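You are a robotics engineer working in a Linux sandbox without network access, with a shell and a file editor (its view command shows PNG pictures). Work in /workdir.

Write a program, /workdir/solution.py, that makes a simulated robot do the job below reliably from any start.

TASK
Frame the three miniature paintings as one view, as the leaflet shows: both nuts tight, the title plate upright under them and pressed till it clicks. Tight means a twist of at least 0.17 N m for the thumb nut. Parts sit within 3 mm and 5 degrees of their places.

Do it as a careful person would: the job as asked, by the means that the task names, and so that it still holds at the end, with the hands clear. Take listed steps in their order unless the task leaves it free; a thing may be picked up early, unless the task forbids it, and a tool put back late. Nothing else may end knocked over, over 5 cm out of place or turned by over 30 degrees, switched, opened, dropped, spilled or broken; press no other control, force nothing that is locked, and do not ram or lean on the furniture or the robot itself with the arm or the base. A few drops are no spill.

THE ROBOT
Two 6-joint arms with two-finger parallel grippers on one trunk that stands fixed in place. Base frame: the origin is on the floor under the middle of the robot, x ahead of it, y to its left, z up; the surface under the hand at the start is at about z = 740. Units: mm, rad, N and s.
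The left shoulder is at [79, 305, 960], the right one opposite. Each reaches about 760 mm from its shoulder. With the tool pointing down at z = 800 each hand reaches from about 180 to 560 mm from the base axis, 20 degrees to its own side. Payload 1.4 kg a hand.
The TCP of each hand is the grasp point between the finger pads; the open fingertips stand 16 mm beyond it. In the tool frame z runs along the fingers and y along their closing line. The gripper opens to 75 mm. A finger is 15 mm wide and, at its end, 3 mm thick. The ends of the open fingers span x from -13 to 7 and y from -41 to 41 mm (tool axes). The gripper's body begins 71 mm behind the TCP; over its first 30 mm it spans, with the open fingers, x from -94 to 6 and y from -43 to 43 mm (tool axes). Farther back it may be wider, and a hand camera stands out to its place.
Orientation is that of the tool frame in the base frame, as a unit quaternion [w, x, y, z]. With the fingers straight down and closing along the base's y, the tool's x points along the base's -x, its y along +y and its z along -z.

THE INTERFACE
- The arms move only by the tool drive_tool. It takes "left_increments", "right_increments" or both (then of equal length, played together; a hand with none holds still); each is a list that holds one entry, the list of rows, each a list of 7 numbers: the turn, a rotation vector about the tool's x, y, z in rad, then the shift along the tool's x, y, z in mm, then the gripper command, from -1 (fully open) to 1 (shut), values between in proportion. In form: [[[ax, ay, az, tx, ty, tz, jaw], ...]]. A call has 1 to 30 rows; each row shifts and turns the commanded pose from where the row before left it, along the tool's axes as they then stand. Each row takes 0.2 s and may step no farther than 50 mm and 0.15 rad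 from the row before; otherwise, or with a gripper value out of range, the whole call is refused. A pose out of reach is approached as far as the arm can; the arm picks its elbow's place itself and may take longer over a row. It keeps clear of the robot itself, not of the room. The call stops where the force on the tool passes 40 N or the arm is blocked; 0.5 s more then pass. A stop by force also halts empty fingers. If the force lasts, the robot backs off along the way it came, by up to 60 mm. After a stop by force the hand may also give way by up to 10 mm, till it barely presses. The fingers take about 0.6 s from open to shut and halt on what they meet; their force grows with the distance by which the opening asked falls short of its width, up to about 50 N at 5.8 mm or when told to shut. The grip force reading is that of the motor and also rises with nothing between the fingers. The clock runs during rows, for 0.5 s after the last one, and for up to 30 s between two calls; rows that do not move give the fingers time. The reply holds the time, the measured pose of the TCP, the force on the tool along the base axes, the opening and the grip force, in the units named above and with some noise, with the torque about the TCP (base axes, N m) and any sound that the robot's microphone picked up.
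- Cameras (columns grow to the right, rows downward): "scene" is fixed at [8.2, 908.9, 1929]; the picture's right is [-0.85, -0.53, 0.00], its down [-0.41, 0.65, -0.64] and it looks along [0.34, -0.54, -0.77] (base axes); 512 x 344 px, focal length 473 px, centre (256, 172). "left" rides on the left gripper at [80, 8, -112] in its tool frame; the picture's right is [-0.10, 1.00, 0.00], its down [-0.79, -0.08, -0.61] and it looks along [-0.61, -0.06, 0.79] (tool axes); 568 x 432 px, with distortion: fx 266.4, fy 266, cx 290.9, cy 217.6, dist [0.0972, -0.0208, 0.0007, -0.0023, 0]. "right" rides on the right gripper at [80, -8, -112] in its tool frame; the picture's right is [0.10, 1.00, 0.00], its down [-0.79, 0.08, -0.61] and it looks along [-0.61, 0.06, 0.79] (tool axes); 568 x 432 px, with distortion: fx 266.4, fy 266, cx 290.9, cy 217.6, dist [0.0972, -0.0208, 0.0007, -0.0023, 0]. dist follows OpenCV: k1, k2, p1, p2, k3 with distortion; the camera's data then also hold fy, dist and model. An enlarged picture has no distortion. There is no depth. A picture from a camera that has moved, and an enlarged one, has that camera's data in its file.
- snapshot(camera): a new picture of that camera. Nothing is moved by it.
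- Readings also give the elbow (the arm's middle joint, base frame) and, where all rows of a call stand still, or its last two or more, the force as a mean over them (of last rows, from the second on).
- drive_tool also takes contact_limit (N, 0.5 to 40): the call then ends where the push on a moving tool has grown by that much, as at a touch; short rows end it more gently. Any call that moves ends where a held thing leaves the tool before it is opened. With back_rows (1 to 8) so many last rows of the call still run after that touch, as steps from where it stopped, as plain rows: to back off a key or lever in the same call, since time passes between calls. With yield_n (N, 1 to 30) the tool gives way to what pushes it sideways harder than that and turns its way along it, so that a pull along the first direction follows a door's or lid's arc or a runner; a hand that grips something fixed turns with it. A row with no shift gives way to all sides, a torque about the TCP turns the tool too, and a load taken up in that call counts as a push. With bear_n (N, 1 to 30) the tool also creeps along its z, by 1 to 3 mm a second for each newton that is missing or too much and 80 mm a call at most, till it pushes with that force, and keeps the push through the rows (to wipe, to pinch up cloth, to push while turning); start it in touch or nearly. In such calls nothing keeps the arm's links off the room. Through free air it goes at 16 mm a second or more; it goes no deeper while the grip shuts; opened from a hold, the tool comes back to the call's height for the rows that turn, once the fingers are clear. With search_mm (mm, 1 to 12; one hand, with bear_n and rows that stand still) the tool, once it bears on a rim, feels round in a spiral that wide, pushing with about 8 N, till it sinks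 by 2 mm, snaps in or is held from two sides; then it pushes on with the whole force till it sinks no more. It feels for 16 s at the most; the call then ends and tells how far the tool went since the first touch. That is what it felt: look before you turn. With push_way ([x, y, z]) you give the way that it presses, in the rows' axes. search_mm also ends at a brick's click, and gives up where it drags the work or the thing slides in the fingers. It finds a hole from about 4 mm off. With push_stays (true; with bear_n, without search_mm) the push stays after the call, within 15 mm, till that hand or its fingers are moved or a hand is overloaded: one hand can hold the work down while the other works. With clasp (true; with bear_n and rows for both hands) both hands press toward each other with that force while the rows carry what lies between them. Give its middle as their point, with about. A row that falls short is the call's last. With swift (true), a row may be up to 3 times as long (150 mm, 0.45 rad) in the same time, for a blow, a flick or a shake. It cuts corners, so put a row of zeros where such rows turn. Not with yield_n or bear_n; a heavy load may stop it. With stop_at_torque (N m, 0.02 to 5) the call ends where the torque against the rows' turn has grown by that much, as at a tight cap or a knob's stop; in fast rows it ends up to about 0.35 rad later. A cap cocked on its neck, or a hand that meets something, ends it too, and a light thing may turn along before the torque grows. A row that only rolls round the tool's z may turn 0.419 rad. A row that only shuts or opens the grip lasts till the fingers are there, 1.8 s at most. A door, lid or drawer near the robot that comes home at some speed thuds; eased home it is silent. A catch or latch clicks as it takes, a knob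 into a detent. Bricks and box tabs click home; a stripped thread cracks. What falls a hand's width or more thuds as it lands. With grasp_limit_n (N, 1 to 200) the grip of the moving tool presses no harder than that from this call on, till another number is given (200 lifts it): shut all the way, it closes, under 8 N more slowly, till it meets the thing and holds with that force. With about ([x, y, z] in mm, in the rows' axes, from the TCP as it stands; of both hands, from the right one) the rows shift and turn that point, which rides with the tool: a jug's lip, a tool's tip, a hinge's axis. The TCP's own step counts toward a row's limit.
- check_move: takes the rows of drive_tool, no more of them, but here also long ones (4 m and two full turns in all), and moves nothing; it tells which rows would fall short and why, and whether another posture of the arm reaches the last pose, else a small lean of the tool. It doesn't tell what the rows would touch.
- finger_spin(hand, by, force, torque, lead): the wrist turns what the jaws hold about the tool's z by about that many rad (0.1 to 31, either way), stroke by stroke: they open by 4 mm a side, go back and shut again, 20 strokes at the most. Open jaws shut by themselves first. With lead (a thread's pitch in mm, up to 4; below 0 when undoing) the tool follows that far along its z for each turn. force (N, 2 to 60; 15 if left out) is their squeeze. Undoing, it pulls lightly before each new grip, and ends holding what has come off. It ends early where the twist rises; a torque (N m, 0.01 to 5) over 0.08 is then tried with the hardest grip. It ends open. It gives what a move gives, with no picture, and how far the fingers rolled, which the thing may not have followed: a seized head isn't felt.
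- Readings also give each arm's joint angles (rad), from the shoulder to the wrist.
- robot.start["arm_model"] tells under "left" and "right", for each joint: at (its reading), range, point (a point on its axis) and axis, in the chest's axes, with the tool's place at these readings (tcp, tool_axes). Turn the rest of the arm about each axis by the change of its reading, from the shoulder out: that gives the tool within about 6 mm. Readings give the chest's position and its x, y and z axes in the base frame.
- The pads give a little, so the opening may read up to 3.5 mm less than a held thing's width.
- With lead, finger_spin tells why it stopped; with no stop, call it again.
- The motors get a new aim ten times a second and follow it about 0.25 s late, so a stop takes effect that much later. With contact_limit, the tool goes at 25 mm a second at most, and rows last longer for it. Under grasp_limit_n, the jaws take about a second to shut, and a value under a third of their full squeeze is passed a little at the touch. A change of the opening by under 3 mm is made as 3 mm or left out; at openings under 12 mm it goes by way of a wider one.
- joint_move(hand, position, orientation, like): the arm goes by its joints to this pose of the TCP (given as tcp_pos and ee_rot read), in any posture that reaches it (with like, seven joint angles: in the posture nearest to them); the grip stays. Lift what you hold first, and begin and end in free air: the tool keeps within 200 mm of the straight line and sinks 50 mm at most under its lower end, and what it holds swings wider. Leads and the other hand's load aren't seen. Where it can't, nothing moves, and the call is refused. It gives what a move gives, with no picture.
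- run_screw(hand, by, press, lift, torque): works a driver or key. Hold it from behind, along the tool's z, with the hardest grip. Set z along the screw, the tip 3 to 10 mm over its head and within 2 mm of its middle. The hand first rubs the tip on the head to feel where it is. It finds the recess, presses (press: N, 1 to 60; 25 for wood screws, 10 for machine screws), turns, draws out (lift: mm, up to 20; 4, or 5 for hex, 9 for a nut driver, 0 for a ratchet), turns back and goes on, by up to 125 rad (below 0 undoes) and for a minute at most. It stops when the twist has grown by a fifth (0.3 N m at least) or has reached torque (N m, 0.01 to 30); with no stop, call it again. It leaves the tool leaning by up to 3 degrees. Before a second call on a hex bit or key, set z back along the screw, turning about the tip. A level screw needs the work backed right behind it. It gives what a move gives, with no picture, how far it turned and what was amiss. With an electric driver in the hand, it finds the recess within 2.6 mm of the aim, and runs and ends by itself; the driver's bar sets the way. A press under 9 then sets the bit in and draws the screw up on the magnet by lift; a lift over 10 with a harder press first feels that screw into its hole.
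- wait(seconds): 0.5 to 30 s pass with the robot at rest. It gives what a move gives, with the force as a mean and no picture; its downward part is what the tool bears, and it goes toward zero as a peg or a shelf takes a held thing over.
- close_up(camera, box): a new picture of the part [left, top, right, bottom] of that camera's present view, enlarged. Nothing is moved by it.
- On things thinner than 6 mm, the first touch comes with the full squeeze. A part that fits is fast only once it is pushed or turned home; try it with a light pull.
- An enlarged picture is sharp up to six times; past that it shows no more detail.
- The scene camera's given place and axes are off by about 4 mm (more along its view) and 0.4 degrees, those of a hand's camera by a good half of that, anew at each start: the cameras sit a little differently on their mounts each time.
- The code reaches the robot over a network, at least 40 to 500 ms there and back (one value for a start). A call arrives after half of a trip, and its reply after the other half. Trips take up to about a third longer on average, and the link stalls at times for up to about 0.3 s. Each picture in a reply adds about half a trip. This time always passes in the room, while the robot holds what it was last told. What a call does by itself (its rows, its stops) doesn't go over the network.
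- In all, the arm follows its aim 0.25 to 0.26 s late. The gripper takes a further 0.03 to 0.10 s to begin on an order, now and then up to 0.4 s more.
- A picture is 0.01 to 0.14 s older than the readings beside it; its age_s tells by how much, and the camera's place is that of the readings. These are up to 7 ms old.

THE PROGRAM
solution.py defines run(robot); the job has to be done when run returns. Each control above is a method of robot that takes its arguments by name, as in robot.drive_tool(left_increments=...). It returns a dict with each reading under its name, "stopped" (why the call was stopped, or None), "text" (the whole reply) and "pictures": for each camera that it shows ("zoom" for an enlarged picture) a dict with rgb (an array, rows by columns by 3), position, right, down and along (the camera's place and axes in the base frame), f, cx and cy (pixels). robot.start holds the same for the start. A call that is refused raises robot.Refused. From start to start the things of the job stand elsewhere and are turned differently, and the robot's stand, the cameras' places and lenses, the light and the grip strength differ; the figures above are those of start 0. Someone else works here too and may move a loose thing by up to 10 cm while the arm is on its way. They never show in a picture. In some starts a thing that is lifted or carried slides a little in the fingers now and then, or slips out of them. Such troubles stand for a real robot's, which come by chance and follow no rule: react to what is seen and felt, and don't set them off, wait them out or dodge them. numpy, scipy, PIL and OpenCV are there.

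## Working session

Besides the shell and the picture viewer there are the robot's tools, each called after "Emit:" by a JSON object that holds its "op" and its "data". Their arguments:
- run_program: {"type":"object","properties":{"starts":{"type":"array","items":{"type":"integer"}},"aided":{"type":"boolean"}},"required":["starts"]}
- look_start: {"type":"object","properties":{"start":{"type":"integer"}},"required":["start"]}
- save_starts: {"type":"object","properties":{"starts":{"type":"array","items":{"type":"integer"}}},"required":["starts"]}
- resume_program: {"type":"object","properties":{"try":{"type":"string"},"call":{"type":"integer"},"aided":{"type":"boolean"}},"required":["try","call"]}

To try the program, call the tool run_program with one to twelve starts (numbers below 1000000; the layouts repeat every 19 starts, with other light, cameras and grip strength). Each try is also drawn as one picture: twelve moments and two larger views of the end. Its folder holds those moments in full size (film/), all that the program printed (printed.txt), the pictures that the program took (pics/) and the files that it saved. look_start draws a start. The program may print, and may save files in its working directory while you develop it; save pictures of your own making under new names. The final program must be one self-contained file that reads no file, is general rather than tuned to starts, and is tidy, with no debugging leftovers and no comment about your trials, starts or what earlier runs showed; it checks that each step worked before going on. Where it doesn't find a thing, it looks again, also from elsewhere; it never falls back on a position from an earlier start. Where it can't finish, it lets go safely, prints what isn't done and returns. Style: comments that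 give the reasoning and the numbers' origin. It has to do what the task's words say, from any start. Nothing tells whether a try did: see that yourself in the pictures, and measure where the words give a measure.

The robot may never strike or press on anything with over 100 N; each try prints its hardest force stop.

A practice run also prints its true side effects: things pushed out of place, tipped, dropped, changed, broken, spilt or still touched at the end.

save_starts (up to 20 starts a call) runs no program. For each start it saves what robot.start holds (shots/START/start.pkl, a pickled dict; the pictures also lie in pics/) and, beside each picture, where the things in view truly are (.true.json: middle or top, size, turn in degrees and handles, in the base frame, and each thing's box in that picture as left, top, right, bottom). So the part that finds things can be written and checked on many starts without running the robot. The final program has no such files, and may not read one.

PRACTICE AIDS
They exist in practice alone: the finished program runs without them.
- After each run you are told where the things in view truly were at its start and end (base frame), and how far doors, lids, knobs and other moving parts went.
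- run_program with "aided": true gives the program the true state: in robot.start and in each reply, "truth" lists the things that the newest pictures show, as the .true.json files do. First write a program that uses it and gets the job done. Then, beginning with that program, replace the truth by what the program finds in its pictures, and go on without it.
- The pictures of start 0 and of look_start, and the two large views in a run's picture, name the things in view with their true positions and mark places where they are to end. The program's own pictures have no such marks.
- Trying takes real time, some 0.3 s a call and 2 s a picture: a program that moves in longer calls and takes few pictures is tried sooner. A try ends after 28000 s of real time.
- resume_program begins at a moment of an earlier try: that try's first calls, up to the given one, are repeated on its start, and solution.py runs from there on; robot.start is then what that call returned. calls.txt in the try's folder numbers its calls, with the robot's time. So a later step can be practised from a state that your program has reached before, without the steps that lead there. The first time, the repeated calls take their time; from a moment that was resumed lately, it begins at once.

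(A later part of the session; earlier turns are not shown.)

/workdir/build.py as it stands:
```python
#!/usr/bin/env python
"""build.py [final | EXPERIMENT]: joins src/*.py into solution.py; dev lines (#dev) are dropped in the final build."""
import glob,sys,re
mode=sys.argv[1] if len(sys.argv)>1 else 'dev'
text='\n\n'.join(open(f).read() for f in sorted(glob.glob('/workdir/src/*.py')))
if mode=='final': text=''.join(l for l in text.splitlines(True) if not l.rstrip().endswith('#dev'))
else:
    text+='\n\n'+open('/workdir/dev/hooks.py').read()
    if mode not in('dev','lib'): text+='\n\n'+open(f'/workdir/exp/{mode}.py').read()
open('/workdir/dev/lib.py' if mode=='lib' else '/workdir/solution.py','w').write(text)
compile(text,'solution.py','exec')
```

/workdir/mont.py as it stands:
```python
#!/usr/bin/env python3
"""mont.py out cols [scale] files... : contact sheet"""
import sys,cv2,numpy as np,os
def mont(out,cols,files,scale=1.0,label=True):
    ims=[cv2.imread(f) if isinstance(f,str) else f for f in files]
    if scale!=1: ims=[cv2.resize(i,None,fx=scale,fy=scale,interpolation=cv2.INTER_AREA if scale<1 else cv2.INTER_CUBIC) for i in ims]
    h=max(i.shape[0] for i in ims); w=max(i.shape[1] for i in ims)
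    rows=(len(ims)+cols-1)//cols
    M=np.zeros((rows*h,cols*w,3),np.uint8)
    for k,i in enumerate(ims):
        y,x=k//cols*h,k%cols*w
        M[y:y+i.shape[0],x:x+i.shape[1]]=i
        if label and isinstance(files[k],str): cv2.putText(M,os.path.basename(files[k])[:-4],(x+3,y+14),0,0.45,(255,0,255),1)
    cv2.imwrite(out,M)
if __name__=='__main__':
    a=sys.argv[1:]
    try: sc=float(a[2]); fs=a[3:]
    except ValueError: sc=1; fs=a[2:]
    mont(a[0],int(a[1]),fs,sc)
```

```bash
cd /workdir; cat src/c_vision.py; cat /tmp/p1.py
```

```text
# ---------------------------------------------------------------------------------------------
# Seeing. A thing is a union of convex solids. Its pose is found by laying the edges that it
# should show over the picture and sliding them onto the colour steps that are there.

# Typical colours in even light. Only the direction of a step between two of them is used, in
# log-chroma, which a camera's colour cast and exposure leave alone. None: colour not foreseeable.
PAINTS = dict(table=(112, 160, 135), wood=(228, 197, 145), card=(208, 205, 197), rail=(130, 80, 60),
              brass=(160, 130, 35), steel=(170, 175, 185), white=(235, 235, 235), yellow=(245, 210, 60),
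              blue=(50, 110, 210), green=(50, 160, 65), sky=None, hole=None, mirror=None, finger=None)
PAINT = {name: i for i, name in enumerate(PAINTS)}
CHROMA = unit(np.array([[1, -1, 0], [0.5, 0.5, -1]])).T


def log_colour(rgb):
    return np.log(np.asarray(rgb, np.float32) + 20)  # the offset keeps the grain of dark pixels small


TINT = np.array([log_colour(c) @ CHROMA if c else (np.nan, np.nan) for c in PAINTS.values()])


class Solid:
    """The convex hull of some points. Each edge is kept with the normals of its two faces."""

    def __init__(self, points, paint):
        points = np.array(points, float)
        hull = ConvexHull(points)
        self.paint = paint
        self.points = points[hull.vertices]
        self.planes = hull.equations[np.unique(hull.equations.round(4) + 0.0, axis=0, return_index=True)[1]]
        self.middle = (points.min(0) + points.max(0)) / 2
        self.radius = length(points - self.middle).max()
        found = []
        for i, (corners, beside) in enumerate(zip(hull.simplices, hull.neighbors)):
            for k in range(3):
                a, b = hull.equations[i, :3], hull.equations[beside[k], :3]
                if beside[k] > i and a @ b < 0.9999:
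                    found.append([points[corners[k - 1]], points[corners[k - 2]], a, b])
        self.edges = np.array(found).reshape(-1, 4, 3)


def box(x, y, size, low, high, paint, bevel=0.0):
    levels = (low, 0), (high - bevel, 0), (high, bevel)
    return Solid([(x + i * (size[0] / 2 - b), y + j * (size[1] / 2 - b), z)
                  for z, b in levels for i in (-1, 1) for j in (-1, 1)], paint)


def peg(x, y, width, low, high, paint, bevel=(0.0, 0.0), sides=16):
    levels = (low, 0), (high - bevel[1], 0), (high, bevel[0])
    grow = 2 / (1 + np.cos(np.pi / sides))  # the polygon's mean radius is then the circle's
    return Solid([(x + grow * (width / 2 - b) * np.cos(a), y + grow * (width / 2 - b) * np.sin(a), z)
                  for z, b in levels for a in np.arange(sides) * 2 * np.pi / sides], paint)


def block(low, high):
    """A box to keep clear of: its pose and half its size."""
    return shift(*np.add(low, high) / 2), np.subtract(high, low) / 2


class Shape:
    def __init__(self, solids, blocks=None):
        self.solids = solids
        self.blocks = blocks or [block(s.points.min(0), s.points.max(0)) for s in solids if np.ptp(s.points[:, 2]) > 2]
        self.edges = np.concatenate([s.edges for s in solids])
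        points = np.concatenate([s.points for s in solids])
        self.low, self.high = points.min(0), points.max(0)
        self.corners = np.array(list(itertools.product(*zip(self.low, self.high))))


def cast(rays, bodies):
    """Distance, paint, normal and body number of what unit rays from the origin hit first.
    Behind all bodies lies the table."""
    n = len(rays)
    distance, paint = np.full(n, 1e6), np.full(n, PAINT['table'])
    normal, body = np.zeros((n, 3)), np.full(n, -1)
    for number, (shape, T) in enumerate(bodies):
        origin, ways = inv(T)[:3, 3], rays @ T[:3, :3]
        for solid in shape.solids:
            to = solid.middle - origin
            i = np.flatnonzero(to @ to - (ways @ to) ** 2 < solid.radius ** 2)
            if not len(i):
                continue
            rate = ways[i] @ solid.planes[:, :3].T + 1e-12
            t = -(solid.planes[:, :3] @ origin + solid.planes[:, 3]) / rate
            entries = np.where(rate < 0, t, -1e9)
            face, entry = entries.argmax(1), entries.max(1)
            hit = (entry < np.where(rate > 0, t, 1e9).min(1)) & (entry > 0) & (entry < distance[i])
            i = i[hit]
            distance[i], paint[i], body[i] = entry[hit], PAINT[solid.paint], number
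            normal[i] = solid.planes[face[hit], :3] @ T[:3, :3].T
    return distance, paint, normal, body


class View:
    """A picture, the pose of its camera, and a mask of what the gripper hides."""

    def __init__(self, picture):
        self.picture = picture
        rgb = np.asarray(picture['rgb'])
        self.height, self.width = rgb.shape[:2]
        self.f = picture['f']
        self.image = cv2.GaussianBlur(rgb.astype(np.float32), (0, 0), 0.7)
        self.free = np.ones(rgb.shape[:2], np.float32)
        u, _, v = np.linalg.svd(np.array([picture[k] for k in ('right', 'down', 'along')], float).T)
        self.table_chroma = None
        self.pose = shift(*picture['position'])
        self.pose[:3, :3] = u @ v

    def pixels(self, points):
        """Where points given in the camera's frame lie in the picture."""
        p, z = self.picture, np.maximum(points[..., 2], 1.0)
        x, y = points[..., 0] / z, points[..., 1] / z
        if p.get('dist') is not None:
            k1, k2, p1, p2, k3 = p['dist']
            r = np.minimum(x * x + y * y, 2.5)  # the lens model folds back beyond the picture's corners
            g = 1 + r * (k1 + r * (k2 + r * k3))
            x, y = x * g + 2 * p1 * x * y + p2 * (r + 2 * x * x), y * g + p1 * (r + 2 * y * y) + 2 * p2 * x * y
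        return np.stack([p['cx'] + p['f'] * x, p['cy'] + p.get('fy', p['f']) * y], -1) - 0.5

    def project(self, points):
        return self.pixels(apply(inv(self.pose), points))

    def sample(self, uv, image=None):
        """Values at a table (rows, columns, 2) of pixel places; 0 outside the picture."""
        uv = np.clip(uv, -9, 9999).astype(np.float32)
        return cv2.remap(self.image if image is None else image, uv[..., 0], uv[..., 1], cv2.INTER_LINEAR)

    def shows(self, uv):
        if not uv.size:
            return np.zeros(uv.shape[:-1], bool)
        return self.sample(np.atleast_3d(uv.T).T if uv.ndim < 3 else uv, self.free).reshape(uv.shape[:-1]) > 0.99

    def hide(self, hulls, margin):
        """Masks convex hulls given in the camera's frame, with a margin in pixels."""
        mask = np.zeros(self.free.shape, np.uint8)
        for points in hulls:
            points = (points[:, None] + points).reshape(-1, 3) / 2  # midpoints follow the lens's bend
            uv = np.clip(self.pixels(points[points[:, 2] > 15]), -9000, 9000)
            if len(uv):
                cv2.fillConvexPoly(mask, cv2.convexHull(uv.astype(np.int32)), 1)
        self.free[cv2.distanceTransform(1 - mask, cv2.DIST_L2, 3) <= margin] = 0


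class Outline:
    """Points, some `gap` pixels apart, on the edges that a shape shows among other bodies."""

    def __init__(self, view, shape, T, others, gap):
        bodies = [(s, inv(view.pose) @ M) for s, M in [(shape, T), *others]]
        M = bodies[0][1]
        a, b = apply(M, shape.edges[:, 0]), apply(M, shape.edges[:, 1])
        n1, n2 = shape.edges[:, 2] @ M[:3, :3].T, shape.edges[:, 3] @ M[:3, :3].T
        seen1, seen2 = (a * n1).sum(1) < 0, (a * n2).sum(1) < 0
        keep = (seen1 ^ seen2) | (seen1 & seen2 & ((n1 * n2).sum(1) < 0.5))  # silhouettes and sharp creases
        a, b = a[keep], b[keep]
        nearest = np.maximum(np.minimum(a[:, 2], b[:, 2]), 90)
        counts = np.clip(np.ceil(2 * length(b - a) * view.f / nearest / gap), 1, 600).astype(int)
        edge = np.repeat(np.arange(len(a)), counts)
        step = (b - a)[edge] / counts[edge, None]
        X = a[edge] + step * (np.arange(len(edge)) - (np.cumsum(counts) - counts)[edge] + 0.5)[:, None]
        uv, along = view.pixels(X), view.pixels(X + step / 2) - view.pixels(X - step / 2)
        run = np.cumsum(np.minimum(length(along) / gap * np.where(counts[edge] > 2, 1, 1.5), 1))
        keep = (np.diff(np.floor(run), prepend=0) > 0) & (X[:, 2] > 20)
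        keep[keep] = view.shows(uv[keep])
        X, uv, along, step = X[keep], uv[keep], unit(along[keep]), step[keep]
        across = np.stack([-along[:, 1], along[:, 0]], 1)

        # Two rays, just either side of each point, tell if it is in sight and what meets there.
        ray, far, spread = unit(X), length(X), 1.2 / view.f
        side = unit(np.cross(ray, step))
        side *= spread * np.sign(((view.pixels(X + side) - uv) * across).sum(1))[:, None]
        (da, db), (pa, pb), (na, nb), (ba, bb) = (
            np.split(v, 2) for v in cast(unit(np.concatenate([ray + side, ray - side])), bodies))
        slack = 6 * spread * far + 0.3
        own = ((ba == 0) & (abs(da - far) < slack)) | ((bb == 0) & (abs(db - far) < slack))
        marked = (pa != pb) | ((na * nb).sum(1) < 0.6) | (abs(da - db) > 2 * slack + 2)
        horizon = ((pa == PAINT['sky']) | (pb == PAINT['sky'])) & (ba == bb) & ((na * nb).sum(1) > 0.6)  # not straight
        keep = own & marked & ~horizon & (np.minimum(da, db) > far - slack)
        tint = np.nan_to_num(TINT[pa] - TINT[pb])[keep]
        self.view, self.gap = view, gap
        self.points, self.uv, self.across = apply(inv(M), X[keep]), uv[keep], across[keep]
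        self.tint = unit(tint) * (length(tint) > 0.12)[:, None]
        self.weight = np.where(pa == pb, 0.4, 1.0)[keep]  # mere shading is the weaker witness
        if keep.any():  # and glare on both sides of an edge is next to none
            sides = view.sample(self.uv[:, None] + self.across[:, None] * np.c_[[-2.5, 2.5]])
            self.weight[(np.median(sides, axis=-1) > 247).all(1)] *= 0.2

    def response(self, a, b, which=slice(None)):
        """How much the step from colours b to colours a (points, tries, 3) is the one foreseen."""
        step = log_colour(a) - log_colour(b)
        light, colour = abs(step.mean(-1)), step @ CHROMA.astype(np.float32)
        tint = self.tint[which, None]
        along = (colour * tint).sum(-1)
        # A step in brightness alone, as at a shadow's edge, counts little where a colour step is due.
        return np.where(tint.any(-1), np.maximum(along + np.minimum(0.35 * light, 0.03 + abs(along)), 0),
                        0.6 * np.hypot(light, length(colour)))

    def steps(self, reach):
        """Offsets and strengths (0..1) of the five best colour steps across each point."""
        offsets = np.arange(-reach - 1, reach + 2.0)
        line = self.uv[:, None] + offsets[:, None] * self.across[:, None]
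        aside = self.across[:, None, ::-1] * [1, -1] * self.gap / 3
        colours = sum(self.view.sample(line + k * aside) for k in (-1, 0, 1)) / 3
        free = self.view.shows(line)
        r = self.response(colours[:, 2:], colours[:, :-2]) * (free[:, 2:] & free[:, :-2])
        before, here, after = r[:, :-2], r[:, 1:-1], r[:, 2:]
        strength = np.where((here >= before) & (here > after), here, 0)
        strength = np.maximum(strength - 0.7 * np.median(r, axis=1, keepdims=True), 0)  # less the grain
        place = offsets[2:-2] + 0.5 * (before - after) / np.minimum(before - 2 * here + after, -1e-9)
        best = np.argsort(-strength, 1)[:, :5]
        place, s = np.take_along_axis(place, best, 1), np.take_along_axis(strength, best, 1)
        return place, s * s / (s * s + 0.05 ** 2) * np.sqrt(np.minimum(s / 0.3, 1))

    def jacobian(self, T, pivot):
        """Pixels that each point moves across its edge for a twist of the pivot frame."""
        small = np.array([1e-2] * 3 + [1e-4] * 3)
        moved = inv(self.view.pose) @ pivot @ twist(np.vstack([np.zeros(6), np.diag(small)])) @ inv(pivot) @ T
        uv = self.view.pixels(apply(moved, self.points))
        return ((uv[1:] - uv[0]) * self.across).sum(-1).T / small


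class Fit:
    """pose; score, the share of the foreseen edges that are there; support, their number;
    info, the information that they give on a twist of the pivot frame."""

    def __init__(self, pose, score=0.0, support=0.0, info=None, outlines=(), hits=None):
        self.pose, self.score, self.support, self.info = pose, score, support, info
        self.outlines, self.hits = outlines, hits


def refine(views, shape, T, spread, others=(), pivot=None, start=None, reaches=(12, 6, 3), gap=6):
    """The pose near T that fits best. spread: how far it may be off along the pivot's six axes."""
    pivot = T if pivot is None else pivot
    prior = np.diag(np.asarray(spread, float) ** -2)
    pose = T if start is None else start
    for reach in reaches:
        outlines = [o for o in (Outline(v, shape, pose, others, gap) for v in views) if len(o.uv)]
        if not outlines:
            return Fit(pose)
        so_far = untwist(inv(pivot) @ pose @ inv(T) @ pivot)
        frame = pivot @ twist(so_far)
        J = np.concatenate([o.jacobian(pose, frame) for o in outlines])
        weight = np.concatenate([o.weight for o in outlines])
        place, strength = (np.concatenate(v) for v in zip(*[o.steps(reach + 3) for o in outlines]))
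        d = np.zeros(6)
        # Each point is drawn to the steps near it; "near" narrows as the fit settles.
        for near in np.geomspace(reach / 2, max(reach / 6, 0.6), 6):
            off = place - (J @ d)[:, None]
            pull = strength * np.exp(-0.5 * (off / near) ** 2)
            total = pull.sum(1)
            weighted = J.T * (weight * total / (total + 0.08) / (2 * near) ** 2)
            info = weighted @ J
            d += np.linalg.solve(info + prior, weighted @ ((pull * off).sum(1) / (total + 1e-9)) - prior @ (so_far + d))
        pose = frame @ twist(d) @ inv(frame) @ pose
    hits = (strength * np.exp(-0.5 * (place - (J @ d)[:, None]) ** 2)).max(1)
    return Fit(pose, weight @ hits / weight.sum(), weight @ hits, info, outlines, hits)


def search(view, shape, T, offsets, others=(), pivot=None, keep=3, blur=2.0):
    """The few best, and clearly different, of the poses T moved by twists of the pivot."""
    pivot = T if pivot is None else pivot
    outline = Outline(view, shape, T, others, 10)
    if len(outline.uv) < 5:
        return []
    some = np.linspace(0, len(outline.uv) - 1, min(140, len(outline.uv))).astype(int)
    image = cv2.GaussianBlur(view.image, (0, 0), 0.7 * blur)
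    poses = pivot @ twist(offsets) @ inv(pivot) @ T
    across, scores, marks = outline.across[some, None] * blur, [], []
    for batch in np.array_split(poses, len(poses) // 2000 + 1):
        uv = view.pixels(apply(inv(view.pose) @ batch, outline.points[some])).swapaxes(0, 1)
        a, b = uv + across, uv - across
        r = outline.response(view.sample(a, image), view.sample(b, image), some) * (view.shows(a) & view.shows(b))
        scores.append(outline.weight[some] @ (r / (r + 0.1)))
        marks.append(uv[::len(uv) // 8 + 1])
    scores, marks, best = np.concatenate(scores), np.concatenate(marks, 1), []
    while len(best) < keep and scores.max() > 0:
        k = scores.argmax()
        best.append(poses[k])
        scores[length(marks - marks[:, k:k + 1]).mean(0) < 3 * blur] = 0
    return best


def planar(reach, step, angles=(0.0,)):
    """Twists that cover a square of the xy plane, each with the given turns about z."""
    side = np.arange(-reach, reach + 1e-6, step)
    x, y, angle = grid(side, side, angles)
    return np.stack([x, y, 0 * x, 0 * x, 0 * x, angle], -1)
from data import *
F=pickle.load(open('dev/found.pkl','rb'))
ORDER=['yellow painting','blue painting','green painting','plain rail','marked rail','left rail','right rail','left nut','right nut','plate']
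def gs(m):
    R=m.grasp@PAD; z=R[:3,2]; y=R[:3,1]; can=np.arcsin(y[2])/DEG; le=np.arctan2(-R[2,0],-R[2,2])/DEG
    return '%s%.1f(%.0f,%.0f)'%(m.arm.name[0],m.cost,-le,can)
for run in RUNS[:11]:
    L,arms,vs=load(run,()); th=all_things(); t=time.time(); f=F[run]
    for n,x in th.items(): x.pose=f[n] if n!='plate' else f['rest']@ON_REST
    if length(th['plain rail'].pose[:2,3]-[400,200])<length(th['marked rail'].pose[:2,3]-[400,200]): th['plain rail'].pose,th['marked rail'].pose=th['marked rail'].pose,th['plain rail'].pose
    for k in('rail','nut'):
        if th['left '+k].pose[0,3]>th['right '+k].pose[0,3]: th['left '+k].pose,th['right '+k].pose=th['right '+k].pose,th['left '+k].pose
    if abs(heading(th['plate'].pose))>1.6: th['plate'].pose=th['plate'].pose@HALF_TURN
    a=arms['left']; fixed=[(BOARD,np.eye(4)),(LEAFLET,f['leaflet']),(SHELF,a.base@inv(a.foot))]; out=[]
    for n in ORDER:
        x=th[n]; B=fixed+[(o.shape,o.pose) for o in th.values() if o is not x]; s=n[0]+n.split()[-1][0]+':'
        if 'nut' in n: s+='{'+' '.join('%s%.0f@%.0f'%(a.name[0],v[3]/DEG,180-tilt(v[1])/DEG) for a in arms.values() for v in strokes(a,x,B)[:1])+'}'
        for i in range(4):
            m=plan(arms.values(),x,B)
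            if m.arm is None:
                m=plan_drag(arms.values(),x,B)
                if m.arm is None: s+='NONE'; break
                s+='DRAG(%.1f z%.0f)%.0f/%.0f/r%.0f/%.0fmm>'%(m.cost,apply(m.grasp,[(7,3,16),(7,-3,16),(-4.7,3,16),(-4.7,-3,16)])[:,2].min(),180-tilt(m.grasp)/DEG,m.arm.joints(x.pose@m.grasp)[5]/DEG,m.arm.room(x.pose@m.grasp),length((m.to-x.pose)[:3,3])); x.pose=m.to; continue
            s+=gs(m); x.pose=m.to
            if m.final: break
            s+='>'
        x.pose=x.goal; out+=[s]*('NONE' in s or 'nut' in n or 'plate' in n)
    print(int(run[9:])%19,' '.join(out),'%.0fs'%(time.time()-t))
```

```bash
cd /workdir; cat dev/data.py; ./build.py lib; sed -i "s/f\['rest'\]@ON_REST/f['rest']/" /tmp/p1.py; sed -i "s/out+=\[s\]\*('NONE' in s or 'nut' in n or 'plate' in n)/out+=[s]/" /tmp/p1.py; cp /tmp/p1.py dev/p1.py; time ./py dev/p1.py
```

```text
import sys; sys.path.insert(0,'/workdir/dev')
from geom2 import *
import glob,lib
LAY=pickle.load(open('/workdir/dev/layouts.pkl','rb'))
BP={s:[t['centre'][:2] for t in LAY[s] if t['name']=='backing board'] for s in LAY}; BP[9]=[(530,-100)]; BP[0]=[(580,0)]; BP[12]=[(530,-150)]; BP[14]=[(530,0)]
CAL={}
for k in('011','012'): CAL.update(pickle.load(open(f'/workdir/dev/cal{k}.pkl','rb')))
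RUNS=sorted({r for r,h in CAL})
def load(run,tags=('survey','calib')):
    L,arms=replay(run)
    for h,a in arms.items(): a.stand,a.errors=CAL[run,h]
    vs=[review(arms,r) for r in L['views'] if r['tag'] in tags]
    return L,arms,vs
def truth(run):
    s=int(run.split('start')[1])%19; W=turn(2,np.pi/2)@shift(-BP[s][0][0],-BP[s][0][1],-740)
    return [(t['name'],W@shift(*t['centre'][:2],740)@turn(2,t['yaw']*DEG)) for t in LAY[s]]
PAL=np.array([(60,80,70),(255,255,255),(228,197,145),(170,60,40),(255,140,0),(255,255,0),(0,80,255),(0,255,0)],np.float32)
def map_image(M):
    im=(M.shares@PAL)[::-1,:,::-1].astype(np.uint8).copy(); im[M.seen[::-1]==0]=(40,0,40); return im
def px(M,p): return ((p[...,:2]-M.origin)/M.CELL*[1,-1]+[0,M.places.shape[0]-1])
def crops(fit,size=300,pad=12):
    out=[];k=0
    for o in fit.outlines:
        uv=o.view.project(apply(fit.pose,o.points)); c=(uv.min(0)+uv.max(0))/2; r=np.ptp(uv,axis=0).max()/2+pad; s=size/2/r
        A=np.array([[s,0,size/2-s*c[0]],[0,s,size/2-s*c[1]]]); im=cv2.warpAffine(np.asarray(o.view.picture['rgb'])[...,::-1].copy(),A,(size,size),flags=cv2.INTER_CUBIC)
        for p in uv:
            cv2.circle(im,tuple(int(round(x*16)) for x in A@[*p,1]),24,(255,0,255) if fit.hits[k]>.25 else (0,0,255),-1,cv2.LINE_AA,4); k+=1
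        out.append(im)
    return out
0 yp:l1.9(-45,0) bp:r5.7(0,0)>l2.9(25,0) gp:l6.7(-10,0)>r3.6(40,0) pr:DRAG(4.1 z12)45/75/r38/102mm>l5.6(-31,14) mr:r10.2(-46,11)>l0.5(-15,0) lr:l0.7(-20,0) rr:r0.7(-25,0) ln:{l144@25}l2.1(-25,0) rn:{r120@30}l5.6(-20,0)>r2.6(-30,0) pp:r4.7(0,-8)>l0.9(-30,0) 9s
1 yp:l3.1(-5,0)>r0.3(-5,0) bp:r0.2(0,0) gp:r0.3(0,0) pr:l3.1(-35,7) mr:r0.8(-30,0) lr:DRAG(5.0 z15)60/-77/r20/162mm>l1.4(-35,0) rr:r7.9(36,13)>r0.2(0,0) ln:{l216@10 r216@10}l1.5(-10,0) rn:{r234@5}r2.9(-45,0) pp:r0.6(15,0) 6s
2 yp:l1.8(-45,0) bp:DRAG(4.4 z9)50/67/r43/114mm>r1.6(30,0) gp:r0.5(-5,0) pr:l4.5(-45,6) mr:DRAG(6.4 z16)65/-90/r18/162mm>r3.0(25,-7) lr:l2.2(-20,-8) rr:r0.6(-10,0) ln:{l126@25 r108@35}l2.4(-25,0) rn:{r222@0}l4.3(-20,0)>r1.2(0,0) pp:r0.9(20,0) 5s
3 yp:r0.3(0,0) bp:r0.3(15,0) gp:r0.3(0,0) pr:l4.0(0,8)>r0.2(0,0) mr:DRAG(4.5 z16)60/-73/r30/138mm>r1.9(-35,0) lr:DRAG(4.7 z16)60/87/r26/162mm>l2.8(-15,-8) rr:r0.2(-5,0) ln:{l126@25 r228@0}r2.4(-35,0) rn:{r234@5}r1.8(-25,0) pp:r0.1(5,0) 8s
4 yp:l3.2(-10,0)>r0.4(-15,0) bp:r0.3(-5,0) gp:r0.9(-25,0) pr:l4.6(0,0)>r1.9(-5,-8) mr:DRAG(23.9 z18)70/96/r5/162mm>r4.1(10,-16) lr:l3.2(0,0)>r0.5(-15,0) rr:r0.3(-10,0) ln:{l114@40 r162@20}l3.2(-40,0) rn:{r228@0}r1.5(0,0) pp:r1.1(-20,0) 8s
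5 yp:l3.9(0,0)>r1.0(-30,0) bp:r0.7(10,0) gp:l3.0(0,0)>r0.3(5,0) pr:l3.8(-45,6) mr:r2.4(-45,0) lr:l0.6(-20,0) rr:r0.6(-5,0) ln:{l132@25 r108@35}DRAG(2.9 z9)60/-76/r32/42mm>l3.9(-45,0) rn:{r228@5}l4.1(0,0)>r1.2(-5,0) pp:r0.1(-5,0) 7s
6 yp:r1.7(-20,0) bp:r0.5(-15,0) gp:l2.0(-40,0) pr:DRAG(6.2 z13)50/-87/r50/78mm>l6.1(25,7)>r0.6(-15,0) mr:r0.4(-5,0) lr:l2.0(-5,-8) rr:r3.7(0,16) ln:{l222@5 r108@35}l1.1(-5,0) rn:{l48@45 r234@5}r2.3(-35,0) pp:r0.1(0,0) 7s
7 yp:r0.3(0,0) bp:r0.3(5,0) gp:r0.6(-5,0) pr:DRAG(4.0 z13)50/-87/r52/78mm>r4.1(-45,-6) mr:r1.0(-30,0) lr:r0.6(-15,0) rr:r0.4(-10,0) ln:{l114@35 r228@0}r2.3(-35,0) rn:{r228@0}r2.5(-35,0) pp:r0.2(5,0) 5s
8 yp:l2.3(10,0) bp:r1.2(20,0) gp:l3.4(0,0)>r0.5(10,0) pr:l5.4(-26,14) mr:DRAG(4.2 z12)45/-73/r46/78mm>r3.0(20,-8) lr:DRAG(5.0 z15)60/88/r28/150mm>l2.7(-25,-7) rr:r1.8(-10,0) ln:{l216@10 r90@45}l1.3(-10,0) rn:{r222@5}l4.2(-15,0)>r1.2(-5,0) pp:r3.0(5,0) 7s
9 yp:l2.0(-45,0) bp:r0.9(0,0) gp:l3.7(-35,0)>r0.3(5,0) pr:l11.0(-46,-11)>r2.3(-20,-8) mr:DRAG(4.2 z12)45/-72/r38/78mm>r3.1(25,-7) lr:l0.8(-25,0) rr:r1.3(-10,0) ln:{l120@30 r108@40}l2.7(-30,0) rn:{r228@5}l5.2(0,8)>r1.2(-5,0) pp:r0.1(-5,0) 8s
12 yp:l3.4(0,0)>r0.6(-20,0) bp:r0.6(5,0) gp:r3.2(-35,0) pr:l12.0(-46,11)>r1.7(-25,0) mr:DRAG(7.3 z14)55/86/r21/126mm>r3.8(-5,-16) lr:l0.9(-25,0) rr:r0.4(-10,0) ln:{l132@30 r126@25}l2.4(-30,0) rn:{r228@0}l3.9(0,0)>r1.2(0,0) pp:r0.8(15,0) 8s
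real	1m18.410s
user	1m29.291s
sys	0m0.761s
```

```bash
cd /workdir; ./build.py all
```

```text
(no output)
```

Emit:
{"op": "run_program", "data": {"starts": [38,39,40,41,42,44], "aided": true}}

```text
start 38: the program ran to its end; ended at 388 s after 198 calls; force stops 0; side effects: none; picture: runs/028_start38/film.png
truly, at the start (base frame, mm): miniature painting middle [445.0, 426.0, 748.0], turned -34.0 degrees; miniature painting middle [363.0, -283.0, 748.0], turned 96.0 degrees; miniature painting middle [550.0, 333.0, 748.0], turned 69.0 degrees; marked long frame rail middle [751.0, -395.0, 750.0], turned 118.0 degrees; long frame rail middle [709.0, 356.0, 750.0], turned 92.0 degrees; short frame rail middle [418.0, 218.0, 750.0], turned -27.0 degrees; short frame rail middle [534.0, -269.0, 750.0], turned -13.0 degrees; thumb nut middle [583.0, 247.0, 747.0], turned 166.0 degrees; thumb nut middle [449.0, 526.0, 747.0], turned -96.0 degrees; title plate middle [570.0, -381.0, 755.0], turned -92.0 degrees; plate rest middle [570.0, -381.0, 748.0], turned -92.0 degrees
truly, at the end (base frame, mm): miniature painting middle [579.0, 76.0, 763.0], turned -90.0 degrees; miniature painting middle [580.0, 0.0, 763.0], turned -89.0 degrees; miniature painting middle [571.0, -76.0, 768.0], turned -89.0 degrees; marked long frame rail middle [751.0, -395.0, 750.0], turned 118.0 degrees; long frame rail middle [709.0, 356.0, 750.0], turned 92.0 degrees; short frame rail middle [418.0, 218.0, 750.0], turned -27.0 degrees; short frame rail middle [534.0, -269.0, 750.0], turned -13.0 degrees; thumb nut middle [583.0, 247.0, 747.0], turned 166.0 degrees; thumb nut middle [449.0, 526.0, 747.0], turned -96.0 degrees; title plate middle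 [570.0, -381.0, 755.0], turned -92.0 degrees; backing board middle [580.0, 0.0, 767.0], turned -90.0 degrees; plate rest middle [570.0, -381.0, 748.0], turned -92.0 degrees; leaflet middle [887.0, 28.0, 873.0], turned -93.0 degrees
Setback: the green painting does not lie right.
Setback: the green painting is out of reach.
Setback: the green painting is out of reach.
Setback: the green painting is out of reach.
Setback: the green painting is out of reach.
GAVE UP the green painting is out of reach

start 39: the program ran to its end; ended at 669 s after 384 calls; force stops 0; side effects: none; picture: runs/028_start39/film.png
truly, at the start (base frame, mm): miniature painting middle [496.0, 177.0, 748.0], turned 128.0 degrees; miniature painting middle [329.0, -387.0, 748.0], turned -122.0 degrees; miniature painting middle [286.0, 35.0, 748.0], turned 93.0 degrees; marked long frame rail middle [636.0, -600.0, 750.0], turned 165.0 degrees; long frame rail middle [581.0, 272.0, 750.0], turned 92.0 degrees; short frame rail middle [784.0, 187.0, 750.0], turned 116.0 degrees; short frame rail middle [702.0, -459.0, 750.0], turned -129.0 degrees; thumb nut middle [462.0, 382.0, 747.0], turned -116.0 degrees; thumb nut middle [563.0, 66.0, 747.0], turned -12.0 degrees; title plate middle [511.0, -467.0, 755.0], turned -85.0 degrees; backing board middle [480.0, -150.0, 767.0], turned -90.0 degrees
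truly, at the end (base frame, mm): miniature painting middle [479.0, -74.0, 763.0], turned -90.0 degrees; miniature painting middle [479.0, -151.0, 763.0], turned -90.0 degrees; miniature painting middle [479.0, -226.0, 763.0], turned -90.0 degrees; marked long frame rail middle [636.0, -600.0, 750.0], turned 165.0 degrees; long frame rail middle [525.0, -131.0, 765.0], turned 95.0 degrees; short frame rail middle [784.0, 187.0, 750.0], turned 116.0 degrees; short frame rail middle [702.0, -459.0, 750.0], turned -129.0 degrees; thumb nut middle [462.0, 382.0, 747.0], turned -116.0 degrees; title plate middle [511.0, -467.0, 755.0], turned -85.0 degrees; plate rest middle [511.0, -467.0, 748.0], turned -85.0 degrees
Setback: the plain rail does not lie right.
Setback: the fingers missed the plain rail.
Setback: the fingers missed the plain rail.
Setback: the plain rail was not found.
Setback: the plain rail was not found.
GAVE UP the plain rail was not found

start 40: the program ran to its end; ended at 1745 s after 983 calls; force stops 0; side effects: none; picture: runs/028_start40/film.png
truly, at the start (base frame, mm): miniature painting middle [481.0, 230.0, 748.0], turned 11.0 degrees; miniature painting middle [700.0, -247.0, 748.0], turned 114.0 degrees; marked long frame rail middle [762.0, -480.0, 750.0], turned -93.0 degrees; long frame rail middle [734.0, 266.0, 750.0], turned -42.0 degrees; short frame rail middle [560.0, 195.0, 750.0], turned -100.0 degrees; short frame rail middle [446.0, -357.0, 750.0], turned 2.0 degrees; thumb nut middle [583.0, 369.0, 747.0], turned -173.0 degrees; thumb nut middle [576.0, 322.0, 747.0], turned 32.0 degrees; title plate middle [355.0, -464.0, 755.0], turned -67.0 degrees; plate rest middle [355.0, -464.0, 748.0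], turned -67.0 degrees
truly, at the end (base frame, mm): miniature painting middle [530.0, -24.0, 763.0], turned -90.0 degrees; miniature painting middle [530.0, -100.0, 763.0], turned -90.0 degrees; miniature painting middle [529.0, -176.0, 763.0], turned -90.0 degrees; marked long frame rail middle [476.0, -99.0, 765.0], turned 90.0 degrees; long frame rail middle [692.0, 267.0, 750.0], turned -36.0 degrees; short frame rail middle [530.0, 40.0, 765.0], turned 180.0 degrees; short frame rail middle [529.0, -240.0, 765.0], turned 0.0 degrees; thumb nut middle [531.0, 40.0, 782.0], turned 137.0 degrees; thumb nut middle [529.0, -240.0, 782.0], turned 35.0 degrees; title plate middle [476.0, -99.0, 774.0], turned -90.0 degrees; plate rest middle [353.0, -463.0, 748.0], turned -67.0 degrees
Setback: the plain rail slipped out.
Setback: the plain rail would not go on.
Setback: the marked rail would not go on.
Setback: the marked rail slipped out.
Done.

start 41: the program ran to its end; ended at 697 s after 376 calls; force stops 0; side effects: none; picture: runs/028_start41/film.png
truly, at the start (base frame, mm): miniature painting middle [316.0, 83.0, 748.0], turned -46.0 degrees; miniature painting middle [261.0, -303.0, 748.0], turned 16.0 degrees; miniature painting middle [349.0, -44.0, 748.0], turned -142.0 degrees; marked long frame rail middle [705.0, -630.0, 750.0], turned -94.0 degrees; long frame rail middle [599.0, 240.0, 750.0], turned 81.0 degrees; short frame rail middle [760.0, 166.0, 750.0], turned -95.0 degrees; short frame rail middle [471.0, -496.0, 750.0], turned 155.0 degrees; thumb nut middle [480.0, 75.0, 747.0], turned 138.0 degrees; thumb nut middle [497.0, 147.0, 747.0], turned 106.0 degrees; title plate middle [348.0, -496.0, 755.0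], turned -57.0 degrees; backing board middle [480.0, -200.0, 767.0], turned -90.0 degrees; plate rest middle [348.0, -496.0, 748.0], turned -57.0 degrees
truly, at the end (base frame, mm): miniature painting middle [479.0, -125.0, 763.0], turned -90.0 degrees; miniature painting middle [479.0, -201.0, 763.0], turned -90.0 degrees; miniature painting middle [479.0, -277.0, 763.0], turned -90.0 degrees; marked long frame rail middle [705.0, -630.0, 750.0], turned -94.0 degrees; long frame rail middle [533.0, -201.0, 765.0], turned -90.0 degrees; short frame rail middle [760.0, 166.0, 750.0], turned -95.0 degrees; short frame rail middle [471.0, -496.0, 750.0], turned 155.0 degrees; thumb nut middle [480.0, 75.0, 747.0], turned 138.0 degrees; thumb nut middle [497.0, 147.0, 747.0], turned 106.0 degrees; title plate middle [348.0, -496.0, 755.0], turned -57.0 degrees; backing board middle [479.0, -201.0, 767.0], turned -90.0 degrees; leaflet middle [764.0, -185.0, 873.0], turned -111.0 degrees; plate rest middle [348.0, -496.0, 748.0], turned -57.0 degrees
Setback: the fingers missed the plain rail.
Setback: the plain rail does not lie right.
Setback: the plain rail does not lie right.
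Setback: the plain rail does not lie right.
Setback: the plain rail does not lie right.
GAVE UP the plain rail does not lie right

start 42: the program ran to its end; ended at 1901 s after 1312 calls; force stops 0; side effects: none; picture: runs/028_start42/film.png
truly, at the start (base frame, mm): miniature painting middle [557.0, 217.0, 748.0], turned -175.0 degrees; miniature painting middle [400.0, -404.0, 748.0], turned -108.0 degrees; miniature painting middle [486.0, 53.0, 748.0], turned -2.0 degrees; marked long frame rail middle [756.0, -561.0, 750.0], turned -106.0 degrees; long frame rail middle [461.0, 297.0, 750.0], turned -174.0 degrees; short frame rail middle [310.0, 208.0, 750.0], turned 33.0 degrees; short frame rail middle [275.0, -400.0, 750.0], turned 52.0 degrees; thumb nut middle [584.0, 86.0, 747.0], turned 3.0 degrees; thumb nut middle [472.0, -5.0, 747.0], turned -85.0 degrees; title plate middle [513.0, -594.0, 755.0], turned -63.0 degrees; backing board middle [530.0, -200.0, 767.0], turned -90.0 degrees
truly, at the end (base frame, mm): miniature painting middle [530.0, -124.0, 763.0], turned -90.0 degrees; miniature painting middle [531.0, -200.0, 763.0], turned -90.0 degrees; miniature painting middle [530.0, -276.0, 763.0], turned -90.0 degrees; marked long frame rail middle [476.0, -200.0, 765.0], turned -90.0 degrees; long frame rail middle [584.0, -200.0, 765.0], turned 90.0 degrees; short frame rail middle [530.0, -60.0, 765.0], turned -180.0 degrees; short frame rail middle [531.0, -340.0, 765.0], turned 0.0 degrees; thumb nut middle [530.0, -60.0, 782.0], turned 28.0 degrees; thumb nut middle [531.0, -340.0, 782.0], turned -140.0 degrees; title plate middle [476.0, -200.0, 774.0], turned -90.0 degrees; plate rest middle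 [511.0, -590.0, 748.0], turned -63.0 degrees
Setback: the blue painting does not lie right.
Setback: the plain rail does not lie right.
Setback: the left nut does not lie right.
Setback: the right nut would not go on.
Setback: the plate does not lie right.
Setback: the plate does not lie right.
Setback: the plate did not click in.
Setback: the plate did not click in.
Done.

start 44: the program ran to its end; ended at 925 s after 516 calls; force stops 0; side effects: none; picture: runs/028_start44/film.png
truly, at the start (base frame, mm): miniature painting middle [297.0, 70.0, 748.0], turned 145.0 degrees; miniature painting middle [250.0, -362.0, 748.0], turned 68.0 degrees; miniature painting middle [612.0, 150.0, 748.0], turned 4.0 degrees; marked long frame rail middle [528.0, -494.0, 750.0], turned 87.0 degrees; long frame rail middle [694.0, 397.0, 750.0], turned -99.0 degrees; short frame rail middle [577.0, 326.0, 750.0], turned -80.0 degrees; short frame rail middle [617.0, -408.0, 750.0], turned -108.0 degrees; thumb nut middle [299.0, 359.0, 747.0], turned -127.0 degrees; thumb nut middle [339.0, 239.0, 747.0], turned -166.0 degrees; title plate middle [469.0, -352.0, 755.0], turned -94.0 degrees; backing board middle [480.0, -50.0, 767.0], turned -90.0 degrees; plate rest middle [469.0, -352.0, 748.0], turned -94.0 degrees
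truly, at the end (base frame, mm): miniature painting middle [480.0, 25.0, 763.0], turned -90.0 degrees; miniature painting middle [479.0, -51.0, 763.0], turned -90.0 degrees; miniature painting middle [479.0, -127.0, 763.0], turned -90.0 degrees; marked long frame rail middle [425.0, -51.0, 765.0], turned -90.0 degrees; long frame rail middle [534.0, -51.0, 765.0], turned 90.0 degrees; short frame rail middle [480.0, 90.0, 765.0], turned 0.0 degrees; short frame rail middle [479.0, -190.0, 765.0], turned 0.0 degrees; thumb nut middle [480.0, 89.0, 782.0], turned -82.0 degrees; thumb nut middle [479.0, -191.0, 782.0], turned -136.0 degrees; title plate middle [425.0, -51.0, 774.0], turned -90.0 degrees; plate rest middle [465.0, -352.0, 748.0], turned -94.0 degrees
Setback: the right arm was stopped: out of reach, approached as far as the arm can: row 23 (row 23: the arm would meet the robot's body; short by 11.0 mm.
Setback: the right arm was stopped: out of reach, approached as far as the arm can: row 1 (row 1: the arm would meet the robot's body; short by 5.0 mm.
Done.
```

```bash
cd /workdir; for s in 38; do echo == $s; cut -c1-190 runs/028_start$s/log.txt | grep -v "route\|sight \|TEXT" | sed -n '/===== green/,$p' | head -80; done; ls runs/028_start38
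```

```text
== 38
 353 #137 ===== green painting
 353 #137 PLAN green painting ('left', False, '5.8', '[12.8 -0.0 21.0 | 180.0 10.0 -0.0]', '[-60.0 -215.0 0.0 | 0.0 0.0 -120.0]')
 357 #139 look green painting 0.53 115 [-2.6 -3.3 -1.7 | 0.4 1.0 -0.1]
 358 #139 PLAN green painting ('left', False, '5.8', '[-12.8 0.0 21.0 | 180.0 10.0 180.0]', '[-90.0 -240.0 0.0 | 0.0 0.0 40.0]')
 361 #141 look green painting 0.44 93 [-0.6 0.2 -0.7 | -0.4 -0.6 0.1]
 362 #142 arrive [0.98 0.47 2.17] 1.1
 363 #143 arrive [ 0.04 -0.16  0.49] 0.2
 366 #145 gripped green painting 49.1 [-0.57  1.44 -0.5 ]
 379 #148 arrive [ 1.45 -0.61  1.74] 1.6
 384 #152 PLAN green painting ('right', True, '3.0', '[18.6 0.0 19.8 | 180.0 -35.0 180.0]', '[76.0 0.0 14.8 | 0.0 0.0 0.0]')
 392 #155 look green painting 0.72 164 [0.7 -1.6 -1.4 | -0.4 0.3 -0.2]
 393 #156 arrive [-0.74  0.97  1.75] 1.2
 397 #158 gripped green painting 49.4 [-0.67  1.27  0.88]
 406 #161 held 0.71 100 4 1 [0.9 0.3 0.5 | 1.4 -0.7 0.1]
 407 #162 board 0.62 126 [11.4 -0.6 -8.0 | 0.2 -0.1 0.2]
 407 #162 to goal [3.9 -1.1 22.2 | 1.7 -0.8 0.2]
 411 #163 arrive [2.21 1.19 0.15] 2.5
 414 #164 arrive [ 1.03  0.37 -0.08] 1.2
 418 #165 arrive [-1.44  0.48  1.01] 1.5
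 419 #166 held 0.76 103 4 1 [1.2 0.5 0.4 | 1.0 -0.5 0.1]
 421 #167 board 0.67 117 [3.8 -2.8 -5.3 | 0.2 -0.6 0.0]
 421 #167 to goal [-5.3 -1.0 12.3 | -0.7 0.6 -0.3]
 424 #168 arrive [-2.24 -0.48  0.76] 2.3
 427 #169 arrive [-0.99  0.9   2.88] 1.4
 429 #170 arrive [-0.72 -0.99 -0.87] 1.3
 431 #171 held 0.70 92 4 1 [1.5 0.9 0.7 | 1.4 -0.2 0.1]
 432 #172 board 0.66 119 [2.4 -1.1 -1.0 | 0.2 -0.6 0.3]
 432 #172 to goal [1.3 -1.9 10.5 | 0.7 0.5 0.3]
 436 #173 arrive [ 1.66  0.08 -1.62] 1.7
 439 #174 arrive [-0.58  0.32  0.84] 0.7
 440 #175 held 0.71 92 4 1 [1.8 1.0 0.7 | 1.2 -0.5 0.0]
 442 #176 board 0.67 116 [0.7 -0.9 -1.0 | 0.0 -0.5 -0.0]
 442 #176 to goal [-1.7 -0.1 11.7 | -0.1 -0.3 -0.4]
 446 #177 arrive [-0.65  0.19  2.76] 0.7
 449 #178 arrive [ 0.6  -0.59 -1.78] 0.9
 451 #179 level 1.5 [[0.48 0.43 1.94]
 [0.48 0.36 2.03]] [-1.1  0.3  0.2]
 457 #182 held 0.76 118 4 1 [1.7 1.2 0.8 | 1.6 0.0 0.2]
 458 #183 board 0.68 125 [-0.3 -1.1 0.7 | -0.2 -0.3 0.0]
 458 #183 to goal [-0.6 -2.9 -3.1 | -0.2 0.4 0.2]
 458 #183 heights [-2.98 -3.33]
 462 #186 board 0.57 110 [2.7 1.0 -1.3 | 0.1 -0.3 0.2]
 462 #186 SEATED green painting 0.81 84 [2.8 -3.5 -9.9 | 9.6 0.7 0.8]
 462 #186 SETBACK the green painting does not lie right
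 462 #186 STATE setback
 466 #189 PLAN green painting None
 471 #189 SETBACK the green painting is out of reach
 471 #189 STATE setback
 477 #192 PLAN green painting None
 482 #192 SETBACK the green painting is out of reach
 482 #192 STATE setback
 487 #195 PLAN green painting None
 491 #195 SETBACK the green painting is out of reach
 491 #195 STATE setback
 496 #198 PLAN green painting None
 501 #198 SETBACK the green painting is out of reach
 501 #198 STATE setback
 501 #198 GAVE UP the green painting is out of reach
 501 #198 STATE end
calls.txt
film
film.png
fits
log.pkl
log.txt
pics
printed.txt
solution.py
start.pkl
state
```

View /workdir/runs/028_start38/film.png

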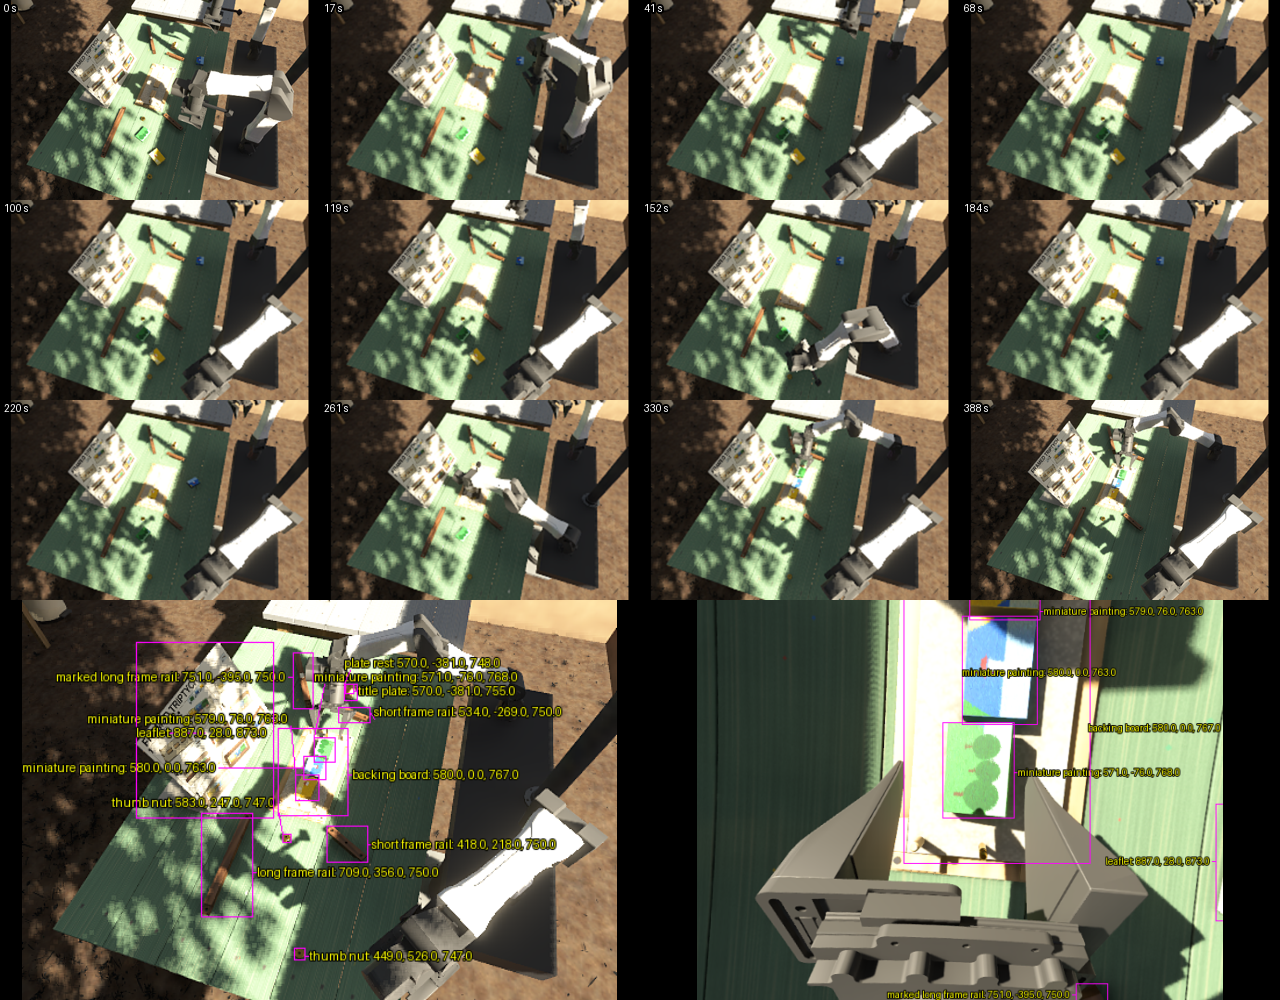

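```bash
cd /workdir; ls runs/028_start38/fits | tail -14; cat dev/v1.py; ./mont.py /tmp/a.jpg 3 runs/028_start38/fits/{175,176,182,183,186}*.jpg
```

```text
141_green_painting.jpg
155_green_painting.jpg
161_held_green_painting.jpg
162_board.jpg
166_held_green_painting.jpg
167_board.jpg
171_held_green_painting.jpg
172_board.jpg
175_held_green_painting.jpg
176_board.jpg
182_held_green_painting.jpg
183_board.jpg
186_board.jpg
186_seated_green_painting.jpg
from lib import *
import sys
L,arms=replay(sys.argv[1]); ns=[int(x) for x in sys.argv[3:]]
ims=[]
for n in ns:
    for r in L['views']:
        if r['n']==n:
            im=cv2.resize(np.asarray(r["picture"]["rgb"])[...,::-1].copy(),(568,432)); im=(255*(im/255.)**.7).astype(np.uint8); cv2.putText(im,str(n),(4,20),0,.6,(0,255,255),1); ims.append(im)
c=int(sys.argv[2])
while len(ims)%c: ims.append(ims[0]*0)
cv2.imwrite('/tmp/a.jpg',np.vstack([np.hstack(ims[i:i+c]) for i in range(0,len(ims),c)]))
```

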